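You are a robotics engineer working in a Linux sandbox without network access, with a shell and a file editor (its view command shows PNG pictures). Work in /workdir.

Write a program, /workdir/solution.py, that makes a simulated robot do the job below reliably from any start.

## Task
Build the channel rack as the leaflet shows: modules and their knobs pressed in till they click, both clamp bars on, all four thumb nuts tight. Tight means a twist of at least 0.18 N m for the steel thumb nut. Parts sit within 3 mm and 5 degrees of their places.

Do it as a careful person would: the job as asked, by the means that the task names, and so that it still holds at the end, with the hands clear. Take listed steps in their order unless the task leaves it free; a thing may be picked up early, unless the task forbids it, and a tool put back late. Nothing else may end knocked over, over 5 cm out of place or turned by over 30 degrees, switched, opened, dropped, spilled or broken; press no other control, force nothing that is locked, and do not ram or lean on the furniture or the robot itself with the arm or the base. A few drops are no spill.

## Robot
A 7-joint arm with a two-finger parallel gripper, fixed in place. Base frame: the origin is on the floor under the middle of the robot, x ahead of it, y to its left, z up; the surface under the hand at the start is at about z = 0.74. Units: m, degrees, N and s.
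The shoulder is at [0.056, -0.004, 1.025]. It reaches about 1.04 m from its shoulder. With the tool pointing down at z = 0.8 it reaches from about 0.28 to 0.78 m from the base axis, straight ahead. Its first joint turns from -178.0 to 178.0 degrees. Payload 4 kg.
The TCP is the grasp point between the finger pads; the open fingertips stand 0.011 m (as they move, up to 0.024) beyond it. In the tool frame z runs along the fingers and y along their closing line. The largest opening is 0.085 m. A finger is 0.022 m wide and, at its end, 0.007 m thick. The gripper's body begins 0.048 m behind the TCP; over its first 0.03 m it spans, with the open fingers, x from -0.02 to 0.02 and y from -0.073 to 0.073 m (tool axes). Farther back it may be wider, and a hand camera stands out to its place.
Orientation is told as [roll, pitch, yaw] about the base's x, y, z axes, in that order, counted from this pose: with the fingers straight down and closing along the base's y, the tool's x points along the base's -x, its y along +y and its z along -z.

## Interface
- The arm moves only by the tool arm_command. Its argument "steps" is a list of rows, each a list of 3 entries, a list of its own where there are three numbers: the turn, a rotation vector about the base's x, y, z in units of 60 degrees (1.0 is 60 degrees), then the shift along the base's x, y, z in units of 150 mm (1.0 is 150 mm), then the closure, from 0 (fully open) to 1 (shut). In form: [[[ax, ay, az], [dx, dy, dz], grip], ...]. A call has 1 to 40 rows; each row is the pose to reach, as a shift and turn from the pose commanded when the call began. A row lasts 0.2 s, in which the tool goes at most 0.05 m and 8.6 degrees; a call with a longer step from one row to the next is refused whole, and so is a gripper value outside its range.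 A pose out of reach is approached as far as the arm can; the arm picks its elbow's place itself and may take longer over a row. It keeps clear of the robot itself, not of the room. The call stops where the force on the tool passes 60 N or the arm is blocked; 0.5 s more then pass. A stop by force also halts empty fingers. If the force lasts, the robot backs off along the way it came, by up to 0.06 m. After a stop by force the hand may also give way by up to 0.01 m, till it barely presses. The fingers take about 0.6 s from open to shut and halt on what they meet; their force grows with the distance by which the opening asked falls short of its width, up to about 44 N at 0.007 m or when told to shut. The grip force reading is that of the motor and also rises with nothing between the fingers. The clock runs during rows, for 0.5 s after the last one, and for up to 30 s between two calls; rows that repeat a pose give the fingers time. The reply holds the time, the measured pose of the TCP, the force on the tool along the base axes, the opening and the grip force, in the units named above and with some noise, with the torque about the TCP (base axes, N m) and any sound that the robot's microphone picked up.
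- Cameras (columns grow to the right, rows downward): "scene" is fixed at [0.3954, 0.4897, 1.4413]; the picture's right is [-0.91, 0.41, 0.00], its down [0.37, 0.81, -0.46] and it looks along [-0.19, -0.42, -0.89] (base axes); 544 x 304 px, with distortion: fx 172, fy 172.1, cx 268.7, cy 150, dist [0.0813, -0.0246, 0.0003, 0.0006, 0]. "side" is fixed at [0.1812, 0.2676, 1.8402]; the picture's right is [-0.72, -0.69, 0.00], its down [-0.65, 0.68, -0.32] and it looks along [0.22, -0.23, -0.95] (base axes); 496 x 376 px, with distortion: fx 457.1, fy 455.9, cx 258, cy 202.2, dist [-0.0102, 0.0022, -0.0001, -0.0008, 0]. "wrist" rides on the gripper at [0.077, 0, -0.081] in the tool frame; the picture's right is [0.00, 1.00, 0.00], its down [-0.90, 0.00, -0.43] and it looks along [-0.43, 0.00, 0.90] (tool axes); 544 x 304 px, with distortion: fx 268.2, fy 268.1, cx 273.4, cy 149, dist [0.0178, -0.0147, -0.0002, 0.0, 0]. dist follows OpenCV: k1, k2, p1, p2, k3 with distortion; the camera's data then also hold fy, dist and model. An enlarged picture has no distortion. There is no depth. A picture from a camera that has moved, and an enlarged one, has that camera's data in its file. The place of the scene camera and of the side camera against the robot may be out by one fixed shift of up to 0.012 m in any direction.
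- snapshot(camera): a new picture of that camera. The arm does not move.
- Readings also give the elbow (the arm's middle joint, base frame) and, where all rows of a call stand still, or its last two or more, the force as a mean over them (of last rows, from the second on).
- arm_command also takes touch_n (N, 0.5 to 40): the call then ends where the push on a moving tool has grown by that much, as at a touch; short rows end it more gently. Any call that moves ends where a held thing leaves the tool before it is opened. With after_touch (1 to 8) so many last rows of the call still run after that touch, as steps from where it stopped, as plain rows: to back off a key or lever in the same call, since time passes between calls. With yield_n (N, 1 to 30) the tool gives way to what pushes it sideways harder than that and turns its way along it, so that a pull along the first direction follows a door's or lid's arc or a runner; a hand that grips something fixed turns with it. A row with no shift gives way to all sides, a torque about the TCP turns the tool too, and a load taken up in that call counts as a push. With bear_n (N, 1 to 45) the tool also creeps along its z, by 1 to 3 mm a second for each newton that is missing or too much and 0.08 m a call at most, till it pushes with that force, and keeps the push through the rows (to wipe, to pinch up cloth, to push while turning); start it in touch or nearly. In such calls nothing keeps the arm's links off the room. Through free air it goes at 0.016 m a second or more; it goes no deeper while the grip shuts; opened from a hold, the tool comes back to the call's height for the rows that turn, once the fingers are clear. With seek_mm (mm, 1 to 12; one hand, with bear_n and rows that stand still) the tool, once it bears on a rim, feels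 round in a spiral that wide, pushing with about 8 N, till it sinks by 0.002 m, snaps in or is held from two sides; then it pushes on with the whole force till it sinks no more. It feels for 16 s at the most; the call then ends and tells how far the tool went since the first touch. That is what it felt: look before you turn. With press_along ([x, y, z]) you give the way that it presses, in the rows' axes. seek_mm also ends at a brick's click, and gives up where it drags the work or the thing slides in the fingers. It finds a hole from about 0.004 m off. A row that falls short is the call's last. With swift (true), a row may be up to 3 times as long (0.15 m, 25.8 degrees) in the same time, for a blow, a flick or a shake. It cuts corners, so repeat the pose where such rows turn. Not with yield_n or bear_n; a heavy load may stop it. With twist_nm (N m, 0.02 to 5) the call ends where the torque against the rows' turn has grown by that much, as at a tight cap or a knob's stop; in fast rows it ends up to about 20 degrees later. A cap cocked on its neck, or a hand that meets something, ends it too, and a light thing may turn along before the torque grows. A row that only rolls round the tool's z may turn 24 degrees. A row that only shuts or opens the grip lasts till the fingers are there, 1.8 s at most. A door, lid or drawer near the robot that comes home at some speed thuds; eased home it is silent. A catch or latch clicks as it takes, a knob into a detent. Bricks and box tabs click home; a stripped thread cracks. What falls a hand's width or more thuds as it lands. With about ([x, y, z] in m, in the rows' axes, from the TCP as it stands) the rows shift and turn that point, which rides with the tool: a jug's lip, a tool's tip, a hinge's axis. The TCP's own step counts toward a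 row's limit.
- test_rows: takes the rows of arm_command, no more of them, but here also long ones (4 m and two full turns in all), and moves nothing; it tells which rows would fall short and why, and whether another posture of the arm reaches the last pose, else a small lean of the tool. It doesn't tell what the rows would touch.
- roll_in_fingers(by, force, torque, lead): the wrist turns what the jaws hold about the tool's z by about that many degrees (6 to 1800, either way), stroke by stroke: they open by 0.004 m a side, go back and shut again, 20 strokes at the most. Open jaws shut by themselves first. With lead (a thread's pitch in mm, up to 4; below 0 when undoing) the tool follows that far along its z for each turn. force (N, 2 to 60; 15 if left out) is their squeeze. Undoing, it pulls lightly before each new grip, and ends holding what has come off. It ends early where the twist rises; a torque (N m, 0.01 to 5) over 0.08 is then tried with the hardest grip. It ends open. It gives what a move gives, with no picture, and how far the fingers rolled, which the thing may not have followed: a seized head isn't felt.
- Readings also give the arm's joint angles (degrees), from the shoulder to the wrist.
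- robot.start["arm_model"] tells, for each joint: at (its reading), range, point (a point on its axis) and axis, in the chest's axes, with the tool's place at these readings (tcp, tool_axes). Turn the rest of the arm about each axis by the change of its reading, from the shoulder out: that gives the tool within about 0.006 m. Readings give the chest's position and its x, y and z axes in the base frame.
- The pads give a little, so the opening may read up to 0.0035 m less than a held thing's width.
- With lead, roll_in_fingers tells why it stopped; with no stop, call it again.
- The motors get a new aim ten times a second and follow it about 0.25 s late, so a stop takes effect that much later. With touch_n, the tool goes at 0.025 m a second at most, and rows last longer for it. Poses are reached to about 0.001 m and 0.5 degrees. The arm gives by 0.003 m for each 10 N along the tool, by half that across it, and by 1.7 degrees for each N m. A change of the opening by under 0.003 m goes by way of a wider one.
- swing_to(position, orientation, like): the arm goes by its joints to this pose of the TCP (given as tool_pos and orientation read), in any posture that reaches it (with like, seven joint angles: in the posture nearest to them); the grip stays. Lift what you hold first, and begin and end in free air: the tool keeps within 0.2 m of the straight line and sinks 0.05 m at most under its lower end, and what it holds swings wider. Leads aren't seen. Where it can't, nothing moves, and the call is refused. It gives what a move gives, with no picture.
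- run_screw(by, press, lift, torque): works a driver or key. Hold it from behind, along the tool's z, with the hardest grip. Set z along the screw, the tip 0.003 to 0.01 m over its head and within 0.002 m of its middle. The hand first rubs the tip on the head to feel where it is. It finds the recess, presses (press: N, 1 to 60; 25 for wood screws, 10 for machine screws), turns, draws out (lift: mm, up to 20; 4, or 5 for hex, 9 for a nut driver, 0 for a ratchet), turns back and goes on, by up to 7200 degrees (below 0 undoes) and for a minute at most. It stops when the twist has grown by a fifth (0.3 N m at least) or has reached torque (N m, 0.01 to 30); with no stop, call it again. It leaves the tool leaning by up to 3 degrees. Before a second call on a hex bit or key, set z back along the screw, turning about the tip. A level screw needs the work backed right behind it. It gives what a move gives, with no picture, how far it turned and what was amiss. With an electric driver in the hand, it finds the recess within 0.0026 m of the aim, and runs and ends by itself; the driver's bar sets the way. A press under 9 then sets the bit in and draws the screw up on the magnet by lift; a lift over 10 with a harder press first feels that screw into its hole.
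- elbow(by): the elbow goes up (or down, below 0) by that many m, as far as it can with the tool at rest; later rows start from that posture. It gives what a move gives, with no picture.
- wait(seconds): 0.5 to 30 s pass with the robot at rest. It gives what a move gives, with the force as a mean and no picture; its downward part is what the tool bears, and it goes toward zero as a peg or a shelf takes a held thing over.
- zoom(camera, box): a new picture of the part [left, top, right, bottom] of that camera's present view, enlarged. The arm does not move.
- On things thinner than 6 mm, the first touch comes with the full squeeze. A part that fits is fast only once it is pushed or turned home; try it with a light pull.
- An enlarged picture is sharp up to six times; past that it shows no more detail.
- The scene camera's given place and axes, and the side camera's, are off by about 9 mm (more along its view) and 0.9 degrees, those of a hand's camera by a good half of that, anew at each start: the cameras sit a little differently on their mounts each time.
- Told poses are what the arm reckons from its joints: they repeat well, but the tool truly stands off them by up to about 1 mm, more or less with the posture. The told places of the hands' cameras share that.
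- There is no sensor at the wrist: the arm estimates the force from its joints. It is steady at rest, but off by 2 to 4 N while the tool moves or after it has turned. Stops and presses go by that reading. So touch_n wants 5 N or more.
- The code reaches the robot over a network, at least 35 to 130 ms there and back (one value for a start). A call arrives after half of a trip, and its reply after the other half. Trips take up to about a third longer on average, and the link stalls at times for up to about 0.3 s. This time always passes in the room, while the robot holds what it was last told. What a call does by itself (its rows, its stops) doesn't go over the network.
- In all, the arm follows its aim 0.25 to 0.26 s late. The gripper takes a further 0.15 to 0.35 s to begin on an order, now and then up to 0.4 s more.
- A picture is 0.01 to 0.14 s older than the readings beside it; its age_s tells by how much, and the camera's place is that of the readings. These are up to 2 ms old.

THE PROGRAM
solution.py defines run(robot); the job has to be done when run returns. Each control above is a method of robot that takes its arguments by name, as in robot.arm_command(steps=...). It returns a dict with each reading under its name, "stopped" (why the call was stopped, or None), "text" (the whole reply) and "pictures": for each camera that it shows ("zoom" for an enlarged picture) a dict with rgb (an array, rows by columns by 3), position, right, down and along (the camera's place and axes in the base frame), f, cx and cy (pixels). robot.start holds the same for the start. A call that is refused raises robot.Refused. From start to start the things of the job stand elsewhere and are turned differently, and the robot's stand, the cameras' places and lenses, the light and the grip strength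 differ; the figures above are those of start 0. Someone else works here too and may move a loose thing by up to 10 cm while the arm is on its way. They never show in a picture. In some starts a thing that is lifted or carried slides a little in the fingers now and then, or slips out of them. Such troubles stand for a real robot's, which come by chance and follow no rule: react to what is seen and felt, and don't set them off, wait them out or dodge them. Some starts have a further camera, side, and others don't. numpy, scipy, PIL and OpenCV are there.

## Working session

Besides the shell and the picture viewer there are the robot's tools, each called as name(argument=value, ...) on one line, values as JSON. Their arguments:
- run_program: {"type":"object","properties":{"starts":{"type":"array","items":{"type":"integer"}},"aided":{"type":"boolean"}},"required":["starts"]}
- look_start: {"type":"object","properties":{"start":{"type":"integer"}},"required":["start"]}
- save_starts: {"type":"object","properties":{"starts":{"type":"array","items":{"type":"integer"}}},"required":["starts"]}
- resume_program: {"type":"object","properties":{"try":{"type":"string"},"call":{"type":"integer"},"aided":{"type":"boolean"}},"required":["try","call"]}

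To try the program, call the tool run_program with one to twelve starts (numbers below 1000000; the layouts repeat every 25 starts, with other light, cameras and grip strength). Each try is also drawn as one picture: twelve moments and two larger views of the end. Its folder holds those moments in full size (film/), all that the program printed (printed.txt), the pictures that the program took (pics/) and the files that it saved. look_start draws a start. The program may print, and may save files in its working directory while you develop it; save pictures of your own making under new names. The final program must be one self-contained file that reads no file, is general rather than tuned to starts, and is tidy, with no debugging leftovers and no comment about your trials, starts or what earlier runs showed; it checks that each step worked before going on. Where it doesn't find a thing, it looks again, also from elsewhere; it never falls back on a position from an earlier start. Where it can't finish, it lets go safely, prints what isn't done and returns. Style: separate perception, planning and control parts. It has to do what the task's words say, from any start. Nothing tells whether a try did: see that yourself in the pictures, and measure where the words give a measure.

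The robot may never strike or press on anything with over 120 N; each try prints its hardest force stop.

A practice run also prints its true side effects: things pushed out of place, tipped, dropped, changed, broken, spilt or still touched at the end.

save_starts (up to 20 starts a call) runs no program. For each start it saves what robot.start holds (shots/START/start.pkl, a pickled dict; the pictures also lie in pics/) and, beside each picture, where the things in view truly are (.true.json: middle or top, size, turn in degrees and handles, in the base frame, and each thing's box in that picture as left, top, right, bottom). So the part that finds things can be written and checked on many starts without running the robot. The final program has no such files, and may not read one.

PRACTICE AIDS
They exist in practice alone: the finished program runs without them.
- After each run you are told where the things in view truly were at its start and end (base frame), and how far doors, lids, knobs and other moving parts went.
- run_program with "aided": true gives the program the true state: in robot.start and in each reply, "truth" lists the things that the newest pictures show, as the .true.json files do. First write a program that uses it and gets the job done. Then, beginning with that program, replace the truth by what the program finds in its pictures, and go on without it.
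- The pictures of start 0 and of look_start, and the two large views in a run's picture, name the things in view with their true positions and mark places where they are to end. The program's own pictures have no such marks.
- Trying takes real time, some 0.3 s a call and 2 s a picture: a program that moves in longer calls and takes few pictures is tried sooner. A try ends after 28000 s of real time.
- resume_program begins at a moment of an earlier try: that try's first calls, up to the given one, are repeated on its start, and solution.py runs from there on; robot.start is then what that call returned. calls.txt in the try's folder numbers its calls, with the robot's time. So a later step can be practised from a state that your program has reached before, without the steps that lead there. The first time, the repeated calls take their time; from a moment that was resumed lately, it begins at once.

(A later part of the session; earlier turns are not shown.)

run_program(starts=[0,1,4,18])

```text
start 0: the program ran to its end; ended at 156 s after 76 calls; force stops 0; side effects: none; picture: runs/015_start0/film.png
truly, at the start (base frame, m): rack case middle [0.483, -0.044, 0.785], turned -91.0 degrees; clamp bar middle [0.319, -0.05, 0.761], turned -90.0 degrees; clamp bar middle [0.369, -0.05, 0.761], turned -90.0 degrees; white power module middle [0.501, -0.333, 0.781], turned -14.0 degrees; red preamp module middle [0.378, 0.207, 0.781], turned -90.0 degrees; yellow gate module middle [0.54, 0.28, 0.781], turned -90.0 degrees; blue equaliser module middle [0.516, 0.449, 0.777], turned 88.0 degrees; orange compressor module middle [0.662, 0.207, 0.78], turned 96.0 degrees; purple delay module middle [0.617, 0.103, 0.777], turned 179.0 degrees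; green output module middle [0.378, 0.332, 0.781], turned 127.0 degrees; red knob middle [0.45, -0.484, 0.753], turned -99.0 degrees; yellow knob middle [0.267, -0.332, 0.749], turned 17.0 degrees; blue knob middle [0.397, -0.551, 0.749], turned 27.0 degrees; orange knob middle [0.488, -0.556, 0.749], turned 32.0 degrees; purple knob middle [0.303, -0.541, 0.749], turned -107.0 degrees; green knob middle [0.686, -0.319, 0.749], turned -1.0 degrees
truly, at the end (base frame, m): rack case middle [0.483, -0.044, 0.785], turned -91.0 degrees; clamp bar middle [0.319, -0.05, 0.761], turned -90.0 degrees; clamp bar middle [0.369, -0.05, 0.761], turned -90.0 degrees; white power module middle [0.486, 0.082, 0.792], turned -91.0 degrees; red preamp module middle [0.368, 0.207, 0.781], turned -90.0 degrees; yellow gate module middle [0.54, 0.28, 0.781], turned -90.0 degrees; blue equaliser module middle [0.516, 0.449, 0.777], turned 88.0 degrees; orange compressor module middle [0.662, 0.207, 0.78], turned 96.0 degrees; purple delay module middle [0.617, 0.103, 0.777], turned 179.0 degrees; green output module middle [0.378, 0.332, 0.781], turned 127.0 degrees; red knob middle [0.45, -0.484, 0.753], turned -99.0 degrees; yellow knob middle [0.267, -0.332, 0.749], turned 17.0 degrees; blue knob middle [0.397, -0.551, 0.749], turned 27.0 degrees; orange knob middle [0.488, -0.556, 0.749], turned 32.0 degrees; purple knob middle [0.303, -0.541, 0.749], turned -107.0 degrees; green knob middle [0.686, -0.319, 0.749], turned -1.0 degrees
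19 1 101.2
Trouble('the arm stopped on its way')

start 1: the program ran to its end; ended at 249 s after 123 calls; force stops 0; side effects: none; picture: runs/015_start1/film.png
truly, at the start (base frame, m): rack case middle [0.459, -0.395, 0.785], turned -138.0 degrees; clamp bar middle [0.334, -0.26, 0.761], turned -136.0 degrees; clamp bar middle [0.369, -0.296, 0.761], turned -136.0 degrees; white power module middle [0.289, -0.673, 0.781], turned -37.0 degrees; red preamp module middle [0.518, -0.099, 0.781], turned 48.0 degrees; yellow gate module middle [0.755, -0.147, 0.781], turned 61.0 degrees; blue equaliser module middle [0.657, -0.024, 0.781], turned -135.0 degrees; orange compressor module middle [0.62, -0.204, 0.781], turned 27.0 degrees; purple delay module middle [0.844, -0.046, 0.777], turned -121.0 degrees; green output module middle [0.605, -0.076, 0.781], turned -135.0 degrees; red knob middle [0.412, -0.806, 0.749], turned -141.0 degrees; yellow knob middle [0.399, -0.614, 0.749], turned 22.0 degrees; blue knob middle [0.165, -0.588, 0.753], turned 133.0 degrees; orange knob middle [0.199, -0.316, 0.749], turned -34.0 degrees; purple knob middle [0.159, -0.415, 0.753], turned 94.0 degrees; green knob middle [0.179, -0.444, 0.753], turned 110.0 degrees
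truly, at the end (base frame, m): rack case middle [0.459, -0.395, 0.785], turned -138.0 degrees; clamp bar middle [0.334, -0.26, 0.761], turned -136.0 degrees; clamp bar middle [0.369, -0.296, 0.761], turned -136.0 degrees; white power module middle [0.552, -0.309, 0.806], turned -138.0 degrees; red preamp module middle [0.521, -0.338, 0.792], turned -138.0 degrees; yellow gate module middle [0.49, -0.366, 0.807], turned -138.0 degrees; blue equaliser module middle [0.459, -0.394, 0.807], turned -138.0 degrees; orange compressor module middle [0.622, -0.209, 0.781], turned 28.0 degrees; purple delay module middle [0.844, -0.046, 0.777], turned -121.0 degrees; green output module middle [0.605, -0.076, 0.781], turned -135.0 degrees; red knob middle [0.412, -0.806, 0.749], turned -141.0 degrees; yellow knob middle [0.399, -0.614, 0.749], turned 22.0 degrees; blue knob middle [0.165, -0.588, 0.753], turned 133.0 degrees; orange knob middle [0.199, -0.316, 0.749], turned -34.0 degrees; purple knob middle [0.159, -0.415, 0.753], turned 94.0 degrees; green knob middle [0.179, -0.444, 0.753], turned 110.0 degrees
19 2 84.5
Trouble('the arm stopped on its way')

start 4: the program ran to its end; ended at 291 s after 148 calls; force stops 0; side effects: mr output is still touched; picture: runs/015_start4/film.png
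truly, at the start (base frame, m): rack case middle [0.442, -0.379, 0.785], turned -135.0 degrees; clamp bar middle [0.332, -0.261, 0.761], turned -135.0 degrees; clamp bar middle [0.367, -0.296, 0.761], turned -135.0 degrees; white power module middle [0.138, -0.779, 0.777], turned 47.0 degrees; red preamp module middle [0.552, -0.114, 0.781], turned -137.0 degrees; yellow gate module middle [0.716, -0.183, 0.781], turned -137.0 degrees; blue equaliser module middle [0.751, 0.032, 0.777], turned -13.0 degrees; orange compressor module middle [0.663, -0.232, 0.781], turned -137.0 degrees; purple delay module middle [0.769, -0.133, 0.781], turned -137.0 degrees; green output module middle [0.606, -0.064, 0.781], turned -137.0 degrees; red knob middle [0.188, -0.53, 0.753], turned -89.0 degrees; yellow knob middle [0.527, -0.466, 0.749], turned -46.0 degrees; blue knob middle [0.135, -0.404, 0.749], turned 148.0 degrees; orange knob middle [0.316, -0.61, 0.753], turned 121.0 degrees; purple knob middle [0.244, -0.63, 0.753], turned 84.0 degrees; green knob middle [0.246, -0.542, 0.753], turned 28.0 degrees
truly, at the end (base frame, m): rack case middle [0.442, -0.379, 0.785], turned -135.0 degrees; clamp bar middle [0.332, -0.261, 0.761], turned -135.0 degrees; clamp bar middle [0.367, -0.296, 0.761], turned -135.0 degrees; white power module middle [0.532, -0.29, 0.806], turned -135.0 degrees; red preamp module middle [0.502, -0.32, 0.792], turned -135.0 degrees; yellow gate module middle [0.473, -0.349, 0.806], turned -135.0 degrees; blue equaliser module middle [0.442, -0.379, 0.792], turned -135.0 degrees; orange compressor module middle [0.412, -0.409, 0.806], turned -135.0 degrees; purple delay module middle [0.383, -0.438, 0.806], turned -135.0 degrees; green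 output module middle [0.351, -0.467, 0.851], turned -135.0 degrees; red knob middle [0.188, -0.53, 0.753], turned -89.0 degrees; yellow knob middle [0.527, -0.466, 0.749], turned -46.0 degrees; blue knob middle [0.135, -0.404, 0.749], turned 148.0 degrees; orange knob middle [0.316, -0.61, 0.753], turned 121.0 degrees; purple knob middle [0.244, -0.63, 0.753], turned 84.0 degrees; green knob middle [0.246, -0.542, 0.753], turned 28.0 degrees
19 2 86.0
Trouble('the rack is not where it was seen')

start 18: the program ran to its end; ended at 470 s after 253 calls; force stops 0; side effects: none; picture: runs/015_start18/film.png
truly, at the start (base frame, m): rack case middle [0.591, -0.008, 0.785], turned -88.0 degrees; clamp bar middle [0.424, 0.001, 0.761], turned -89.0 degrees; clamp bar middle [0.474, 0.002, 0.761], turned -89.0 degrees; white power module middle [0.758, -0.435, 0.777], turned 3.0 degrees; red preamp module middle [0.478, 0.257, 0.781], turned -90.0 degrees; yellow gate module middle [0.64, 0.273, 0.781], turned -2.0 degrees; blue equaliser module middle [0.478, 0.403, 0.781], turned -90.0 degrees; orange compressor module middle [0.614, 0.526, 0.777], turned 60.0 degrees; purple delay module middle [0.64, 0.403, 0.781], turned -90.0 degrees; green output module middle [0.478, 0.33, 0.781], turned -90.0 degrees; red knob middle [0.481, -0.476, 0.749], turned 27.0 degrees; yellow knob middle [0.368, -0.114, 0.749], turned 60.0 degrees; blue knob middle [0.752, -0.335, 0.749], turned 162.0 degrees; orange knob middle [0.617, -0.36, 0.753], turned 29.0 degrees; purple knob middle [0.564, -0.236, 0.753], turned -56.0 degrees; green knob middle [0.485, -0.226, 0.753], turned 42.0 degrees
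truly, at the end (base frame, m): rack case middle [0.591, -0.008, 0.785], turned -88.0 degrees; clamp bar middle [0.424, 0.001, 0.761], turned -89.0 degrees; clamp bar middle [0.474, 0.002, 0.761], turned -89.0 degrees; white power module middle [0.587, 0.118, 0.792], turned -88.0 degrees; red preamp module middle [0.588, 0.076, 0.792], turned -88.0 degrees; yellow gate module middle [0.59, 0.034, 0.792], turned -88.0 degrees; blue equaliser module middle [0.591, -0.008, 0.792], turned -89.0 degrees; orange compressor module middle [0.592, -0.05, 0.792], turned -88.0 degrees; purple delay module middle [0.593, -0.092, 0.806], turned -88.0 degrees; green output module middle [0.595, -0.134, 0.792], turned -88.0 degrees; red knob middle [0.606, 0.077, 0.818], turned 87.0 degrees; yellow knob middle [0.608, 0.035, 0.818], turned 81.0 degrees; blue knob middle [0.609, -0.008, 0.818], turned -170.0 degrees; orange knob middle [0.61, -0.049, 0.819], turned 71.0 degrees; purple knob middle [0.619, -0.091, 0.841], turned 29.0 degrees; green knob middle [0.612, -0.133, 0.819], turned 130.0 degrees
19 2 88.3
```

```bash
cd /workdir; ls; wc -l src/*.py tools/*.py; ls runs | tail -12; cat mk.sh; cat tools/hooks.py
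```

```text
__pycache__
exp1.py
exp2.py
exp3.py
exp4.py
exp5.py
mk.sh
pics
runs
shots
solution.py
src
start0
tools
view
  101 src/00_head.py
  211 src/10_parts.py
  428 src/20_vision.py
   99 src/30_kin.py
  258 src/40_plan.py
  129 src/50_arm.py
  221 src/60_job.py
   52 tools/ba.py
   48 tools/dev.py
   14 tools/grid.py
   46 tools/hooks.py
   67 tools/lib0.py
   11 tools/mont.py
   24 tools/ortho.py
   10 tools/ov.py
   22 tools/st.py
    6 tools/truth.py
 1747 total
011_start7
011_start8
011_start9
012_start0
012_start19
012_start21
013_start0
014_start0
015_start0
015_start1
015_start18
015_start4
#!/bin/bash
# usage: mk.sh experiment.py [state.pkl]
cat src/*.py tools/hooks.py > solution.py
if [ -n "$2" ]; then python3 - "$2" >> solution.py <<'P'
import sys,base64,pickle
b=open(sys.argv[1],'rb').read(); print('STATE=pickle.loads(base64.b64decode(%r))'%base64.b64encode(b)); print('resume at call',pickle.loads(b)['calls'],file=sys.stderr)
P
fi
cat $1 >> solution.py; python3 -m py_compile solution.py
# ---- development hooks ----
import time,pickle,base64,re,traceback
np.set_printoptions(precision=2,suppress=True,linewidth=200)
def pv(T): return np.r_[T[:3,3]*1e3,Rotation.from_matrix(T[:3,:3]).as_euler('xyz',degrees=True)]
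class DEV: calls=0; t=0.0; views=[]; verbose=False
def log(*a): print(f'[{DEV.calls} {DEV.t:.0f}s]',*a,file=open('log.txt','a'))
class Tap:
    def __init__(s,robot): s.r=robot; s.start=robot.start; s.Refused=robot.Refused
    def __getattr__(s,name):
        def call(**k):
            r=getattr(s.r,name)(**k); DEV.calls+=1; DEV.t=r.get('t',DEV.t); DEV.reply=r
            if name not in('zoom','snapshot'):
                o={a:b for a,b in k.items() if a!='steps'}
                extra=' '.join(l for l in r['text'].split('\n') if not re.match(r'(t|tool_pos|orientation|wrist_force|moment|gripper_width|grasp_force|joint angles|elbow|chest position|chest axes|mean force|joints allow[^:]*):',l))
                extra=re.sub(r'stopped in row.*','',extra)
                if DEV.verbose or (extra and name!='elbow') or r.get('stopped'): log(name,len(k.get('steps',[])),o,'pos',np.array(r.get('tool_pos',[0]))*1e3,'F',r.get('mean force',r.get('wrist_force')),'M',r.get('moment'),'w',r.get('gripper_width'),'|',str(r.get('stopped'))[:75],'|',extra)
            return r
        return call
_take=HandCamera.take
def take(self,box):
    v=_take(self,box); d=dict(v.__dict__); d['rgb']=v.rgb.astype(np.uint8); d.pop('clear'); d['call']=DEV.calls
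    with open('views.pkl','ab') as f: pickle.dump(d,f)
    return v
HandCamera.take=take
def note(tag,*a):
    if len(a)==3 and isinstance(a[1],Fit):
        log(tag,a[0],'d',to_twist(inverse(a[2])@a[1].pose)*([1e3]*3+[57.3]*3),f'sup {a[1].support:.2f} seen {a[1].seen:.2f}')
        with open('fits.pkl','ab') as f: pickle.dump((DEV.calls,tag,None if a[0] is None else a[0].kind,a[1].pose,a[2]),f)
    else: log(tag,*[round(x*1e3,1) if isinstance(x,float) and abs(x)<.2 else x for x in a])
def plain(th): return (th.kind,th.pose,th.rgb,th.quality,th.colour)
def save(w,tag):
    sc=w.scene
    S=dict(calls=DEV.calls,C=w.camera.correction,rack=sc.rack,leaflet=sc.leaflet,trays=sc.trays,loose=[plain(t) for t in sc.loose],fitted=[plain(t) for t in sc.fitted],
           bias=w.arm.bias,commanded=w.arm.commanded,closure=w.arm.closure,load=None if w.load is None else (plain(w.load.thing),w.load.seat,w.load.width),room=sc.room and (sc.room.frame,(sc.room.radius*1e3).clip(0,255).astype(np.uint8)),lens=(w.camera.f,w.camera.centre,w.camera.size),kin=dict(w.kinematics.__dict__),
           told=w.arm.told,opening=w.arm.opening,joints=w.arm.joints,force=w.arm.force)
    pickle.dump(S,open(f'state_{tag}.pkl','wb')); log('saved',tag)
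def restore(cls,robot,S):
    w=cls.__new__(cls); a=w.arm=Arm.__new__(Arm); a.robot=robot; K=Kinematics.__new__(Kinematics); K.__dict__.update(S['kin']); a.kinematics=w.kinematics=K
    for k in('bias','commanded','closure','told','opening','joints','force'): setattr(a,k,S[k])
    a.stopped=None; a.sounds=''; a.text=''
    c=w.camera=HandCamera.__new__(HandCamera); c.arm=a; c.correction=S['C']; c.f,c.centre,c.size=S['lens']
    sc=w.scene=Scene(S['rack']); sc.leaflet=S['leaflet']; sc.trays=S['trays']; sc.loose=[Thing(*t) for t in S['loose']]; sc.fitted=[Thing(*t) for t in S['fitted']]
    sc.room=Room.__new__(Room); sc.room.frame,sc.room.radius=S['room'][0],S['room'][1]/1e3
    w.planner=Planner(K,sc); w.load=None if S['load'] is None else Load(Thing(*S['load'][0]),*S['load'][1:]); DEV.calls=S['calls']
    if w.load: w.load.thing=min((t for t in sc.loose if t.kind==w.load.thing.kind),key=lambda t:apart(t.pose,w.load.thing.pose))
    return w
```

```bash
cd /workdir; cat src/00_head.py src/10_parts.py src/50_arm.py
```

```text
"""Builds the channel rack: seven modules, six knobs, two clamp bars and four thumb nuts.

The file has four parts: geometry and part drawings, perception, planning, and control.
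Lengths are in metres and angles in degrees unless a name says otherwise. A pose is a 4x4 matrix.
"""
import itertools
from dataclasses import dataclass, replace

import cv2
import numpy as np
from scipy.optimize import least_squares, linear_sum_assignment
from scipy.spatial.transform import Rotation

# ======================================================================================
# Geometry
# ======================================================================================

MM = 0.001
UP = np.array([0.0, 0.0, 1.0])


def pose(rotation=np.eye(3), position=(0.0, 0.0, 0.0)):
    out = np.eye(4)
    out[:3, :3] = rotation
    out[:3, 3] = position
    return out


def shift(x=0.0, y=0.0, z=0.0):
    return pose(position=(x, y, z))


def turn(axis, degrees):
    """Pose that turns about the named axis."""
    c, s = np.cos(np.radians(degrees)), np.sin(np.radians(degrees))
    i = ("xyz".index(axis) + 1) % 3
    j = (i + 1) % 3
    out = np.eye(4)
    out[i, i], out[i, j], out[j, i], out[j, j] = c, -s, s, c
    return out


def upright(position, yaw=0.0):
    return shift(*position) @ turn("z", yaw)


def inverse(frame):
    return pose(frame[:3, :3].T, -frame[:3, :3].T @ frame[:3, 3])


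def apply(frame, points):
    return np.asarray(points, float) @ frame[:3, :3].T + frame[:3, 3]


def from_twist(twist):
    """Pose from a shift and a rotation vector in radians."""
    return pose(cv2.Rodrigues(np.array(twist[3:], float))[0], twist[:3])


def to_twist(frame):
    return np.r_[frame[:3, 3], Rotation.from_matrix(frame[:3, :3]).as_rotvec()]


def unit(vectors):
    return vectors / np.maximum(np.linalg.norm(vectors, axis=-1, keepdims=True), 1e-12)


def wrap(degrees):
    return (degrees + 180.0) % 360.0 - 180.0


def bearing(vector):
    return float(np.degrees(np.arctan2(vector[1], vector[0])))


def yaw_of(frame):
    return bearing(frame[:3, 0])


def tilt_of(frame):
    return float(np.degrees(np.arccos(np.clip(frame[2, 2], -1.0, 1.0))))


def apart(a, b):
    """Horizontal distance between two poses."""
    return float(np.linalg.norm(a[:2, 3] - b[:2, 3]))


def angle_between(a, b):
    return float(np.degrees(np.linalg.norm(to_twist(inverse(a) @ b)[3:])))


def raised(frame, height):
    return shift(z=height) @ frame


def hand_pose(position, heading, lean=0.0):
    """Tool pose with the camera toward `heading` and the fingers swung that way by `lean`."""
    return upright(position, heading) @ turn("y", -lean) @ turn("x", 180.0)


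# ======================================================================================
# Drawings of the parts and of the hand
# ======================================================================================
# Rack frame: middle of its top face, x along the row as read from the front, y to the back.
# A module's frame is the middle of its face plate, y toward the label. Knobs, bars and nuts have
# theirs in the middle of the top face.

LEAFLET_ORDER = ("white", "red", "yellow", "blue", "orange", "purple", "green")
KNOB_COLOURS = LEAFLET_ORDER[1:]

TABLE_HEIGHT = 0.74

RACK = np.array([354.0, 144.0, 63.0]) * MM
SLOT = np.array([38.0, 102.0]) * MM
SLOT_PITCH = 42 * MM
STUD_AT = np.array([162.0, 60.0]) * MM
STUD_RADIUS, STUD_HEIGHT = 3 * MM, 27 * MM
COLLAR_RADIUS, COLLAR_HEIGHT = 8 * MM, 3 * MM

PLATE = np.array([41.0, 128.0, 3.0]) * MM
MODULE_BODY = np.array([37.0, 100.0]) * MM
MODULE_HEIGHT = 53 * MM
HANDLE = np.array([12.0, 24.0, 22.0]) * MM
HANDLE_Y = -34 * MM
SHAFT_Y, SHAFT_RADIUS, SHAFT_HEIGHT = 18 * MM, 3 * MM, 13 * MM

KNOB_RADIUS, KNOB_FACE_RADIUS, KNOB_CAP_RADIUS, KNOB_HEIGHT = 10 * MM, 8.5 * MM, 5 * MM, 18 * MM
BAR = np.array([348.0, 16.0, 10.0]) * MM
BAR_HOLE_RADIUS = 4.2 * MM
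BAR_REST_HEIGHT = 26 * MM
NUT_RADIUS, NUT_HOLE_RADIUS, NUT_HEIGHT = 13 * MM, 3.4 * MM, 12 * MM
TRAY, TRAY_WALL, TRAY_FLOOR = np.array([235.0, 335.0, 12.0]) * MM, 2.5 * MM, 4 * MM
LEAFLET, LEAFLET_SLOPE = np.array([424.0, 305.0]) * MM, 60.0

FULL_OPENING = 85.3 * MM
FINGER_HALF_WIDTH = 11 * MM
CAMERA_MOUNT = shift(0.077, 0.0, -0.0812) @ turn("y", -25.5) @ turn("z", 90.0)


def slot_x(index):
    return (index - 3) * SLOT_PITCH


def fingertip(opening):
    """How far the fingertips stand beyond the grasp point; the linkage swings them out as they shut."""
    return float(np.sqrt(0.0575 ** 2 - (0.037 - (FULL_OPENING - opening) / 2) ** 2)) - 0.033


def finger_blocks(opening):
    """Boxes (low corner, high corner) in the tool frame that enclose both fingers."""
    tip, half = fingertip(opening), opening / 2
    one = [((-0.011, half, tip - 0.018), (0.011, half + 0.0072, tip)),
           ((-0.011, half, tip - 0.038), (0.011, half + 0.0135, tip - 0.018)),
           ((-0.0145, half + 0.002, tip - 0.050), (0.0145, half + 0.022, tip - 0.038)),
           ((-0.020, 0.006 + half / 2, -0.075), (0.020, half + 0.040 - half / 5, tip - 0.047))]
    other = [((low[0], -high[1], low[2]), (high[0], -low[1], high[2])) for low, high in one]
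    return np.array(one + other)


def hand_blocks(opening):
    """Boxes for the whole hand: fingers, palm, camera and wrist."""
    body = [((-0.038, -0.048, -0.170), (0.038, 0.048, -0.075)), ((0.035, -0.065, -0.135), (0.110, 0.065, -0.060)),
            ((-0.055, -0.055, -0.360), (0.055, 0.055, -0.170))]
    return np.concatenate([finger_blocks(opening), body])


def centred(size, x=0.0, y=0.0, top=0.0):
    """A box of the given size whose top face has its middle at the given place."""
    return (x - size[0] / 2, y - size[1] / 2, top - size[2]), (x + size[0] / 2, y + size[1] / 2, top)


BLOCKS = {
    "module": np.array([centred(PLATE), centred((*MODULE_BODY, MODULE_HEIGHT)), centred(HANDLE, 0, HANDLE_Y, HANDLE[2]),
                        centred((2 * SHAFT_RADIUS, 2 * SHAFT_RADIUS, SHAFT_HEIGHT), 0, SHAFT_Y, SHAFT_HEIGHT)]),
    "knob": np.array([centred((2 * KNOB_RADIUS, 2 * KNOB_RADIUS, KNOB_HEIGHT))]),
    "nut": np.array([centred((2 * NUT_RADIUS, 2 * NUT_RADIUS, NUT_HEIGHT))]),
    "bar": np.array([centred(BAR)]),
}
HEIGHT = {"module": MODULE_HEIGHT, "knob": KNOB_HEIGHT, "nut": NUT_HEIGHT, "bar": BAR[2]}
FITTED_HEIGHT = {"module": PLATE[2], "knob": PLATE[2] + 3 * MM + KNOB_HEIGHT, "bar": PLATE[2] + BAR[2],
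                 "nut": PLATE[2] + BAR[2] + NUT_HEIGHT}


def corners(low, high):
    return np.array(list(itertools.product(*zip(low, high))))


def extent(kind, frame, margin=10 * MM):
    """The corners of a box round a part."""
    return apply(frame, corners(BLOCKS[kind][:, 0].min(axis=0) - margin, BLOCKS[kind][:, 1].max(axis=0) + margin))


# An outline is an array with a point and the edge's direction there in each row.


def line(a, b, step=2 * MM):
    a, b = np.array(a, float), np.array(b, float)
    count = max(2, int(np.linalg.norm(b - a) / step))
    where = (np.arange(count)[:, None] + 0.5) / count
    return np.c_[a + where * (b - a), np.tile(unit(b - a), (count, 1))]


def rectangle(width, depth, x=0.0, y=0.0, z=0.0, step=2 * MM, trim=1.5 * MM):
    w, d = width / 2, depth / 2
    return np.vstack([line((x - w + trim, y + s * d, z), (x + w - trim, y + s * d, z), step) for s in (-1, 1)]
                     + [line((x + s * w, y - d + trim, z), (x + s * w, y + d - trim, z), step) for s in (-1, 1)])


def circle(radius, x=0.0, y=0.0, z=0.0, count=40):
    angle = np.linspace(0, 2 * np.pi, count, endpoint=False)
    c, s, o = np.cos(angle), np.sin(angle), np.zeros(count)
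    return np.c_[x + radius * c, y + radius * s, z + o, -s, c, o]


def facing(outline, eye, centre=(0.0, 0.0)):
    """The rows of a closed level outline whose outer side is turned to the eye."""
    normal = np.c_[outline[:, 4], -outline[:, 3]]
    normal *= np.sign(np.sum(normal * (outline[:, :2] - centre), axis=1))[:, None]
    return np.sum(normal * (eye[:2] - outline[:, :2]), axis=1) > 0


def flanks(radius, x, y, low, high, eye, step=1 * MM):
    """The two sides of an upright cylinder as the eye sees them."""
    toward = eye[:2] - (x, y)
    if np.linalg.norm(toward) < 0.2 * abs(eye[2] - high):
        return np.zeros((0, 6))
    side = radius * unit(np.array([-toward[1], toward[0]]))
    return np.vstack([line((x + s * side[0], y + s * side[1], low), (x + s * side[0], y + s * side[1], high), step)
                      for s in (-1, 1)])


def hidden(points, eye, low, high):
    """Which points a box hides from the eye."""
    ray = eye - points
    ray = np.where(np.abs(ray) < 1e-9, 1e-9, ray)
    a, b = (np.array(low) - points) / ray, (np.array(high) - points) / ray
    enter, leave = np.minimum(a, b).max(axis=1), np.maximum(a, b).min(axis=1)
    return (enter < leave) & (leave > 1e-3) & (enter < 1.0)


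def plate_outline(eye):
    return rectangle(*PLATE[:2])


def module_outline(eye):
    top, bottom = rectangle(*PLATE[:2]), rectangle(*PLATE[:2], z=-PLATE[2])
    edges = np.vstack([top, bottom[facing(bottom, eye)]])
    low, high = np.array([-7 * MM, HANDLE_Y - 13 * MM, 0.0]), np.array([7 * MM, HANDLE_Y + 13 * MM, HANDLE[2] + MM])
    return edges[~hidden(edges[:, :3], eye, low, high)]


def handle_outline(eye):
    return rectangle(*(HANDLE[:2] - 0.6 * MM), y=HANDLE_Y, z=HANDLE[2] - 0.3 * MM, step=1 * MM)


def whole_module_outline(eye):
    return np.vstack([module_outline(eye), handle_outline(eye)])


def knob_face_outline(eye):
    return np.vstack([circle(KNOB_CAP_RADIUS), circle(9.4 * MM)])


def nut_face_outline(eye):
    return np.vstack([circle(NUT_HOLE_RADIUS), circle(12.7 * MM)])


def knob_outline(eye):
    rim = circle(KNOB_RADIUS, z=-1.5 * MM)
    return np.vstack([circle(KNOB_CAP_RADIUS), circle(KNOB_FACE_RADIUS, count=24), rim[~facing(rim, eye)],
                      flanks(KNOB_RADIUS, 0.0, 0.0, -KNOB_HEIGHT, -2 * MM, eye, 2 * MM)])


def nut_outline(eye):
    return np.vstack([circle(NUT_HOLE_RADIUS, count=32), circle(NUT_RADIUS, count=48),
                      flanks(NUT_RADIUS, 0.0, 0.0, -NUT_HEIGHT, 0.0, eye, 2 * MM)])


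def bar_outline(eye):
    ends = [line((s * BAR[0] / 2, -6.5 * MM, 0), (s * BAR[0] / 2, 6.5 * MM, 0), 1 * MM) for s in (-1, 1)]
    holes = [circle(BAR_HOLE_RADIUS, x=s * STUD_AT[0], count=28) for s in (-1, 1)]
    return np.vstack([rectangle(*BAR[:2], step=4 * MM)] + ends + holes)


def tray_outline(eye):
    return np.vstack([rectangle(*(TRAY[:2] - inset), step=4 * MM, trim=12 * MM) for inset in (0.0, 2 * TRAY_WALL)])


def leaflet_outline(eye):
    return rectangle(*LEAFLET, y=LEAFLET[1] / 2, step=4 * MM)


def rack_outline(filled=(), bars=()):
    """Outline of the rack with modules in the given slots and bars on the given sides (-1 is the front)."""
    case = [rectangle(*RACK[:2], step=3 * MM)]
    case += [rectangle(*SLOT, x=slot_x(i), step=3 * MM) for i in range(7) if i not in filled]
    case += [circle(COLLAR_RADIUS, sx * STUD_AT[0], sy * STUD_AT[1], COLLAR_HEIGHT, 24)
             for sx in (-1, 1) for sy in (-1, 1) if sy not in bars]
    case += [rectangle(*PLATE[:2], x=slot_x(i), z=PLATE[2], step=6 * MM) for i in filled]
    edges = np.vstack(case)
    covers = [((-BAR[0] / 2, s * STUD_AT[1] - BAR[1] / 2, 0.0), (BAR[0] / 2, s * STUD_AT[1] + BAR[1] / 2, 14 * MM))
              for s in bars]

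    def outline(eye):
        seen = np.ones(len(edges), bool)
        for low, high in covers:
            seen &= ~hidden(edges[:, :3], eye, low, high)
        return edges[seen]
    return outline


# ======================================================================================
# Control
# ======================================================================================


class Trouble(Exception):
    """A step did not come out as planned; the caller looks again and retries."""


class Arm:
    """Moves the tool to poses in the frame that the hand camera measures in."""

    STRAIGHT_DOWN = np.diag([-1.0, 1.0, -1.0])
    MOST_ROWS = 40
    GIVE = 0.42 * MM  # how far the commanded pose runs ahead for each newton of push

    def __init__(self, robot):
        self.robot = robot
        self.kinematics = Kinematics(robot.start)
        self.closure = 0.0
        self.bias = np.zeros(3)
        self.sounds = ""
        self.read(robot.start)
        self.commanded = self.told.copy()

    def read(self, reply):
        rotation = Rotation.from_euler("xyz", reply["orientation"], degrees=True).as_matrix()
        self.told = pose(rotation @ self.STRAIGHT_DOWN, reply["tool_pos"])
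        self.force = np.array(reply.get("mean force", reply["wrist_force"]), float)
        self.opening = float(reply["gripper_width"])
        self.joints = np.array(reply["joint angles"], float)
        self.stopped = reply["stopped"]
        self.text = reply["text"]
        self.sounds += " " + str(reply.get("heard", ""))

    @property
    def pose(self):
        return shift(*-self.bias) @ self.told

    @property
    def aim(self):
        return shift(*-self.bias) @ self.commanded

    def follow(self, poses, **options):
        """Runs one row for each pose. Returns whether all of them ran."""
        for first in range(0, len(poses), self.MOST_ROWS):
            told = [shift(*self.bias) @ tool for tool in poses[first:first + self.MOST_ROWS]]
            turns = Rotation.from_matrix([tool[:3, :3] @ self.commanded[:3, :3].T for tool in told])
            rows = [[(rotation / 60).tolist(), ((tool[:3, 3] - self.commanded[:3, 3]) / 0.15).tolist(), self.closure]
                    for tool, rotation in zip(told, turns.as_rotvec(degrees=True))]
            self.read(self.robot.arm_command(steps=rows, **options))
            if self.stopped or "out of reach" in self.text:
                self.commanded = self.nearest_on(self.commanded, told[-1])
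                return False
            self.commanded = told[-1]
            if "bear_n" in options:
                self.commanded = raised(self.told, -self.GIVE * options["bear_n"])
            elif np.linalg.norm(self.force) < 10.0:
                self.commanded = self.nearest_on(self.commanded, self.commanded)
        return True

    def nearest_on(self, start, end):
        """Where the commanded pose is left when the tool halts on its way along a line."""
        way = unit(end[:3, 3] - start[:3, 3])
        spot = pose(end[:3, :3], end[:3, 3] + way * ((self.told[:3, 3] - end[:3, 3]) @ way))
        close = np.linalg.norm(spot[:3, 3] - self.told[:3, 3]) < 1.5 * MM and angle_between(spot, self.told) < 1.0
        return spot if close else self.told.copy()

    def move(self, goal, speed=0.12, spin=25.0, **options):
        return self.follow(straight(self.aim, goal, speed, spin), **options)

    def feel(self, goal, force, speed=0.025):
        """Goes toward the goal till the tool meets that force. Returns how far above the goal it ended."""
        count = max(1, int(np.ceil(np.linalg.norm(goal[:3, 3] - self.aim[:3, 3]) / (speed * ROW_SECONDS))))
        self.follow(between(self.aim, goal, np.arange(1, count + 1) / count) + [goal], touch_n=force)
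        return self.pose[2, 3] - goal[2, 3]

    def hold(self, rows, **options):
        return self.follow([self.aim] * rows, **options)

    def set_opening(self, width):
        self.closure = float(np.clip(1.0 - width / FULL_OPENING, 0.0, 1.0))
        self.hold(2)

    def swing(self, target, joints):
        """Goes by the joints to the target, in the given posture."""
        goal = shift(*self.bias) @ target
        angles = Rotation.from_matrix(goal[:3, :3] @ self.STRAIGHT_DOWN).as_euler("xyz", degrees=True)
        self.read(self.robot.swing_to(position=goal[:3, 3].tolist(), orientation=angles.tolist(), like=joints.tolist()))
        arrived = not self.stopped and np.linalg.norm(self.told[:3, 3] - goal[:3, 3]) < 3 * MM
        self.commanded = goal if arrived else self.told.copy()
        return arrived

    def lift_elbow(self):
        """Undoes the sideways drift of the elbow that turning moves bring about."""
        self.read(self.robot.elbow(by=0.3))

    def rest(self, seconds=0.5):
        self.read(self.robot.wait(seconds=seconds))


class HandCamera:
    """Takes enlarged, undistorted pictures with the camera on the hand."""

    WHOLE, HALVES = (0, 0, 544, 304), ((0, 0, 330, 186), (214, 0, 544, 186))

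    def __init__(self, arm):
        self.arm = arm
        self.correction = None
        lens = arm.robot.start["pictures"]["wrist"]
        self.f, self.centre = lens["f"], np.array([lens["cx"], lens["cy"]])
        self.size = np.array(lens["rgb"].shape[1::-1])

    def take(self, box):
        picture = self.arm.robot.zoom(camera="wrist", box=[int(round(edge)) for edge in box])["pictures"]["zoom"]
        view = View(picture, self.arm.opening, self.correction)
        self.arm.bias = self.arm.told[:3, 3] - view.tool[:3, 3]
        return view

    def frame(self, points):
        """The closest picture that holds the given points."""
        camera = self.arm.pose @ CAMERA_MOUNT @ (np.eye(4) if self.correction is None else self.correction)
        local = apply(inverse(camera), points)
        pixels = np.clip(self.centre + self.f * local[:, :2] / np.maximum(local[:, 2:], 0.02), 0, self.size)
        half = self.size / 2 * np.clip((np.ptp(pixels, axis=0) / self.size).max(), 1 / 6, 1.0)
        middle = np.clip((pixels.min(axis=0) + pixels.max(axis=0)) / 2, half, self.size - half)
        return self.take(np.r_[middle - half, middle + half])
```

```bash
cd /workdir; cat src/60_job.py; cat exp5.py
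```

```text
class Worker:
    """Gets about the table, looks at things and keeps the scene up to date."""

    CALIBRATION_VIEWS = ((0.0, 0.42, 0, 0), (-0.11, 0.22, 0, -5), (0.11, 0.22, 0, -5), (0.03, 0.27, 90, -20),
                         (0.0, 0.30, 150, 10), (0.0, 0.26, -40, 20), (0.0, 0.28, -90, -15), (0.0, 0.30, -140, -25))
    STATIONS = ((0.0, 0.15), (-0.38, 0.15), (-0.38, -0.02), (-0.38, -0.19), (0.0, -0.17), (0.38, -0.19),
                (0.38, -0.02), (0.38, 0.17))

    def __init__(self, robot):
        self.arm = Arm(robot)
        self.camera = HandCamera(self.arm)
        self.kinematics = self.arm.kinematics
        self.scene = self.planner = self.load = None

    def travel(self, goal):
        rows = self.planner.route(self.arm.aim, self.arm.joints[6], goal, self.arm.opening, self.load)
        if rows is None:
            raise Trouble("no clear way")
        if not self.arm.follow(rows):
            raise Trouble("the arm stopped on its way")
        posture = self.kinematics.posture(goal)
        if posture is not None and posture[2] == 0.0 and abs(self.arm.joints[2]) > 22.0:
            self.arm.lift_elbow()

    def look_from(self, target, distance, headings, slants):
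        """Brings the camera to bear on the target. Returns whether it got there."""
        tool = self.planner.view(target, distance, headings, slants, self.arm.opening)
        if tool is None:
            return False
        self.travel(tool)
        return True

    def find_rack(self):
        for azimuth in (-20.0, 10.0, -50.0, 40.0, -80.0):
            middle = upright((*self.kinematics.column, TABLE_HEIGHT + RACK[2]), azimuth) @ upright((0.52, 0, 0), -90.0)
            tool = viewing_pose(middle[:3, 3], 0.5, azimuth, 0.0)
            above = raised(self.arm.aim, tool[2, 3] - self.arm.aim[2, 3])
            free = Planner(self.kinematics, None)
            self.arm.follow(straight(self.arm.aim, above, free.SPEED, free.SPIN)
                            + free.arc(above, tool, self.arm.joints[6], 1.0))
            rack = find_rack(self.camera.take(HandCamera.WHOLE), rack_outline(), middle)
            if rack is not None:
                self.scene = Scene(rack)
                self.planner = Planner(self.kinematics, self.scene)
                return
        raise Trouble("the rack is not in sight")

    def calibrate(self):
        views, fits = [], []
        for x, distance, heading, slant in self.CALIBRATION_VIEWS:
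            rack, back = self.scene.rack, self.scene.back
            if not self.look_from(apply(rack, (x, 0, 0)), distance, (back + heading, back + 0.8 * heading),
                                  (slant, slant / 2, 0, 10, -10)):
                continue
            view = self.camera.frame(apply(rack, corners((-0.2, -0.1, 0), (0.2, 0.1, 0))))
            _, start = search([view], rack_outline(), rack, 25 * MM, np.arange(-3.0, 3.1))[0]
            fit = fit_pose([view], rack_outline(), start, (20, 20, 10, 1.5, 1.5, 3),
                           reaches=np.array([3, 2, 1.5, 0.8, 0.5, 0.35]) * MM)
            if fit.support > 0.7:
                views.append(view)
                fits.append(fit)
                if len(fits) == 1:
                    self.scene.rack = upright(fit.pose[:3, 3], yaw_of(fit.pose))
        self.camera.correction, self.scene.rack, misfit = calibrate_hand_camera(views, fits)

    def survey(self):
        scene = self.scene
        if self.look_from(apply(scene.rack, (0.0, 0.25, 0.05)), 0.5, [scene.back], (30, 40, 20)):
            scene.leaflet = find_leaflet(self.camera.take(HandCamera.WHOLE), scene.rack)
        views = []
        for x, y in self.STATIONS:
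            target = apply(scene.rack, (x, y, -0.05))
            azimuth = self.kinematics.azimuth(target)
            headings = (scene.back, scene.back + wrap(azimuth - scene.back) / 2, azimuth)
            if self.look_from(target, 0.45, headings, (0, 10, -10, 20, 30, 40)):
                views += [self.camera.take(box) for box in HandCamera.HALVES]
        scene.trays, scene.room = find_trays(views, scene.rack), Room(views, scene.rack)
        scene.loose = (name_colours(find_things("module", views, scene.table), LEAFLET_ORDER)
                       + name_colours(find_things("knob", views, scene.table), KNOB_COLOURS)
                       + find_things("nut", views, scene.table)
                       + find_bars(views, scene.rack @ shift(0.0, -0.16, BAR_REST_HEIGHT - RACK[2]), 0.12,
                                   np.arange(-14.0, 14.1, 0.5)))


class Builder(Worker):
    """Picks the parts up and fits them."""

    def look_closely(self, thing):
        """Measures a part from above it. Returns whether it is there."""
        view = self.camera.frame(extent(thing.kind, thing.pose, 20 * MM))
        if thing.kind == "module":
            fit = measure("module", [view], thing.pose, 12 * MM, (5, 5, 0.5, 0.7, 0.7, 4), np.arange(-6.0, 6.1, 2.0))
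        else:
            fit = measure(thing.kind, [view], thing.pose, 12 * MM, (5, 5, 0.3, 0.01, 0.01, 0.01))
        note("close look", thing, fit, thing.pose)
        if fit.support < 0.6:
            return False
        level = tilt_of(fit.pose) < 3.0
        thing.pose = upright(fit.pose[:3, 3], yaw_of(fit.pose)) if level else fit.pose
        return True

    def pick(self, thing, place):
        """Takes the part between the fingers and lifts it. Returns the grip."""
        arm = self.arm
        for _ in range(3):
            grip, before = self.planner.grasp(thing, place), thing.pose
            if grip is None:
                raise Trouble("no way to grasp it")
            arm.closure = 1.0 - (grip.width + 14 * MM) / FULL_OPENING
            self.travel(raised(grip.tool, Planner.HOVER))
            if not self.look_closely(thing):
                raise Trouble("it is not where it was seen")
            if apart(before, thing.pose) < 5 * MM:
                break
        tool = thing.pose @ inverse(before) @ grip.tool
        arm.move(raised(tool, 26 * MM))
        if arm.feel(tool, 7.0) > 3 * MM:
            raise Trouble("the fingers met something")
        arm.set_opening(0.0)
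        if not -4 * MM < arm.opening - grip.width < 2 * MM:
            raise Trouble("the fingers missed it")
        seat = inverse(arm.pose) @ thing.pose
        self.load = Load(thing, seat, grip.width)
        note("gripped", thing, pv(seat), arm.opening, tilt_of(tool @ turn("x", 180)))
        if not arm.move(raised(arm.aim, 25 * MM), speed=0.06):
            raise Trouble("it did not come along")
        return grip

    def check_load(self):
        """Measures how the part sits in the fingers."""
        load = self.load
        kind = load.thing.kind
        view = self.camera.frame(extent(kind, self.arm.pose @ load.seat))
        spread = {"module": (1, 1, 0.4, 1, 0.3, 0.5), "knob": (1, 1, 0.3, 0.3, 0.3, 0.01), "nut": (1, 1, 0.3, 0.3, 0.3, 0.01)}[kind]
        fit = measure(kind, [view], view.tool @ load.seat, 3 * MM, spread)
        note("in hand", load.thing, fit, view.tool @ load.seat)
        if fit.support < 0.6:
            raise Trouble("it has shifted in the fingers")
        load.seat = inverse(view.tool) @ fit.pose

    def check_rack(self):
        """The rack's pose as the camera sees it from here."""
        view = self.camera.take(HandCamera.WHOLE)
        if self.load:
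            for low, high in BLOCKS[self.load.thing.kind]:
                view.cover(view.tool @ self.load.seat, low - 1.5 * MM, high + 1.5 * MM)
        for thing in self.scene.fitted:
            for low, high in BLOCKS[thing.kind][2:] if thing.kind == "module" else BLOCKS[thing.kind]:
                view.cover(thing.pose, low - MM, high + MM)
        fit = fit_pose([view], self.scene.outline(), self.scene.rack, (2, 2, 0.5, 0.2, 0.2, 0.5))
        note("rack", None, fit, self.scene.rack)
        if fit.support < 0.6:
            raise Trouble("the rack is not where it was seen")
        return fit.pose

    def bring(self, thing, place, height):
        """Fetches the part and holds it above its place. Returns the tool pose at which it would be home."""
        while not self.pick(thing, place).direct:
            self.set_down(place)
        load = self.load
        place = self.planner.delivery(thing.kind, load.seat, load.width, place, self.scene.obstacles(thing))
        if place is None:
            raise Trouble("no room for the hand at the rack")
        self.travel(raised(place, height) @ inverse(load.seat))
        self.check_load()
        return self.check_rack() @ inverse(self.scene.rack) @ place @ inverse(load.seat)

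    def let_go(self):
        """Opens the fingers a little and draws them straight up."""
        load, self.load = self.load, None
        load.thing.pose = self.arm.pose @ load.seat
        self.arm.set_opening(load.width + 9 * MM)
        self.arm.move(raised(self.arm.aim, Planner.HOVER))

    def set_down(self, home):
        """Stands the load on a free spot, from where it can be taken with a better grip."""
        place = self.planner.resting_place(self.load, home)
        if place is None:
            raise Trouble("no free spot")
        self.travel(raised(place, 15 * MM) @ inverse(self.load.seat))
        self.check_load()
        self.arm.feel(raised(place, -8 * MM) @ inverse(self.load.seat), 6.0, speed=0.012)
        thing = self.load.thing
        self.let_go()
        thing.pose = upright(thing.pose[:3, 3], yaw_of(thing.pose))

    def done(self, thing, place):
        thing.pose = place
        self.scene.loose.remove(thing)
        self.scene.fitted.append(thing)

    def fit_module(self, thing, place):
        arm = self.arm
        home = self.bring(thing, place, MODULE_HEIGHT + 10 * MM)
        entry = shift(*(0.5 * MM * self.scene.rack[:3, 1])) @ home
        arm.move(raised(entry, MODULE_HEIGHT + MM), speed=0.02)
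        note("entry", thing, to_twist(inverse(arm.aim) @ arm.pose) * 1e3)
        arm.sounds = ""
        left = arm.feel(raised(entry, MODULE_HEIGHT - 15 * MM), 8.0)
        note("entered", left, arm.force)
        left = arm.feel(raised(home, -12 * MM), 22.0) - 12 * MM
        note("pressed", left, arm.sounds, arm.force)
        self.let_go()
        self.done(thing, place)

    def fit_knob(self, thing, place):
        arm = self.arm
        home = self.bring(thing, place, 40 * MM)
        arm.move(raised(home, 14 * MM), speed=0.04)
        note("entry", thing, to_twist(inverse(arm.aim) @ arm.pose) * 1e3)
        arm.sounds = ""
        left = arm.feel(raised(home, -12 * MM), 6.0, speed=0.012) - 12 * MM
        note("entered", left, arm.sounds, arm.force)
        self.camera.frame(extent("knob", place, 25 * MM))
        left = arm.feel(raised(home, -12 * MM), 22.0) - 12 * MM
        note("pressed", left, arm.sounds, arm.force)
        self.let_go()
        self.camera.frame(extent("knob", place, 25 * MM))
        self.done(thing, place)


def run(robot):
  try:
    w=Builder(Tap(robot)); w.find_rack(); w.calibrate(); w.survey(); sc=w.scene
    print(len(sc.loose),len(sc.trays),DEV.t); save(w,'survey')
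    for kind,names,fit,y in (('module',LEAFLET_ORDER,w.fit_module,0),('knob',KNOB_COLOURS,w.fit_knob,SHAFT_Y)):
        for c in names:
            th=[t for t in sc.loose if t.kind==kind and t.colour==c][0]
            fit(th,sc.place(kind,slot_x(LEAFLET_ORDER.index(c)),y)); save(w,c+kind)
  except Exception as e:
    log(traceback.format_exc()); print(repr(e)); w.camera.take(w.camera.WHOLE); save(w,'fail')
```

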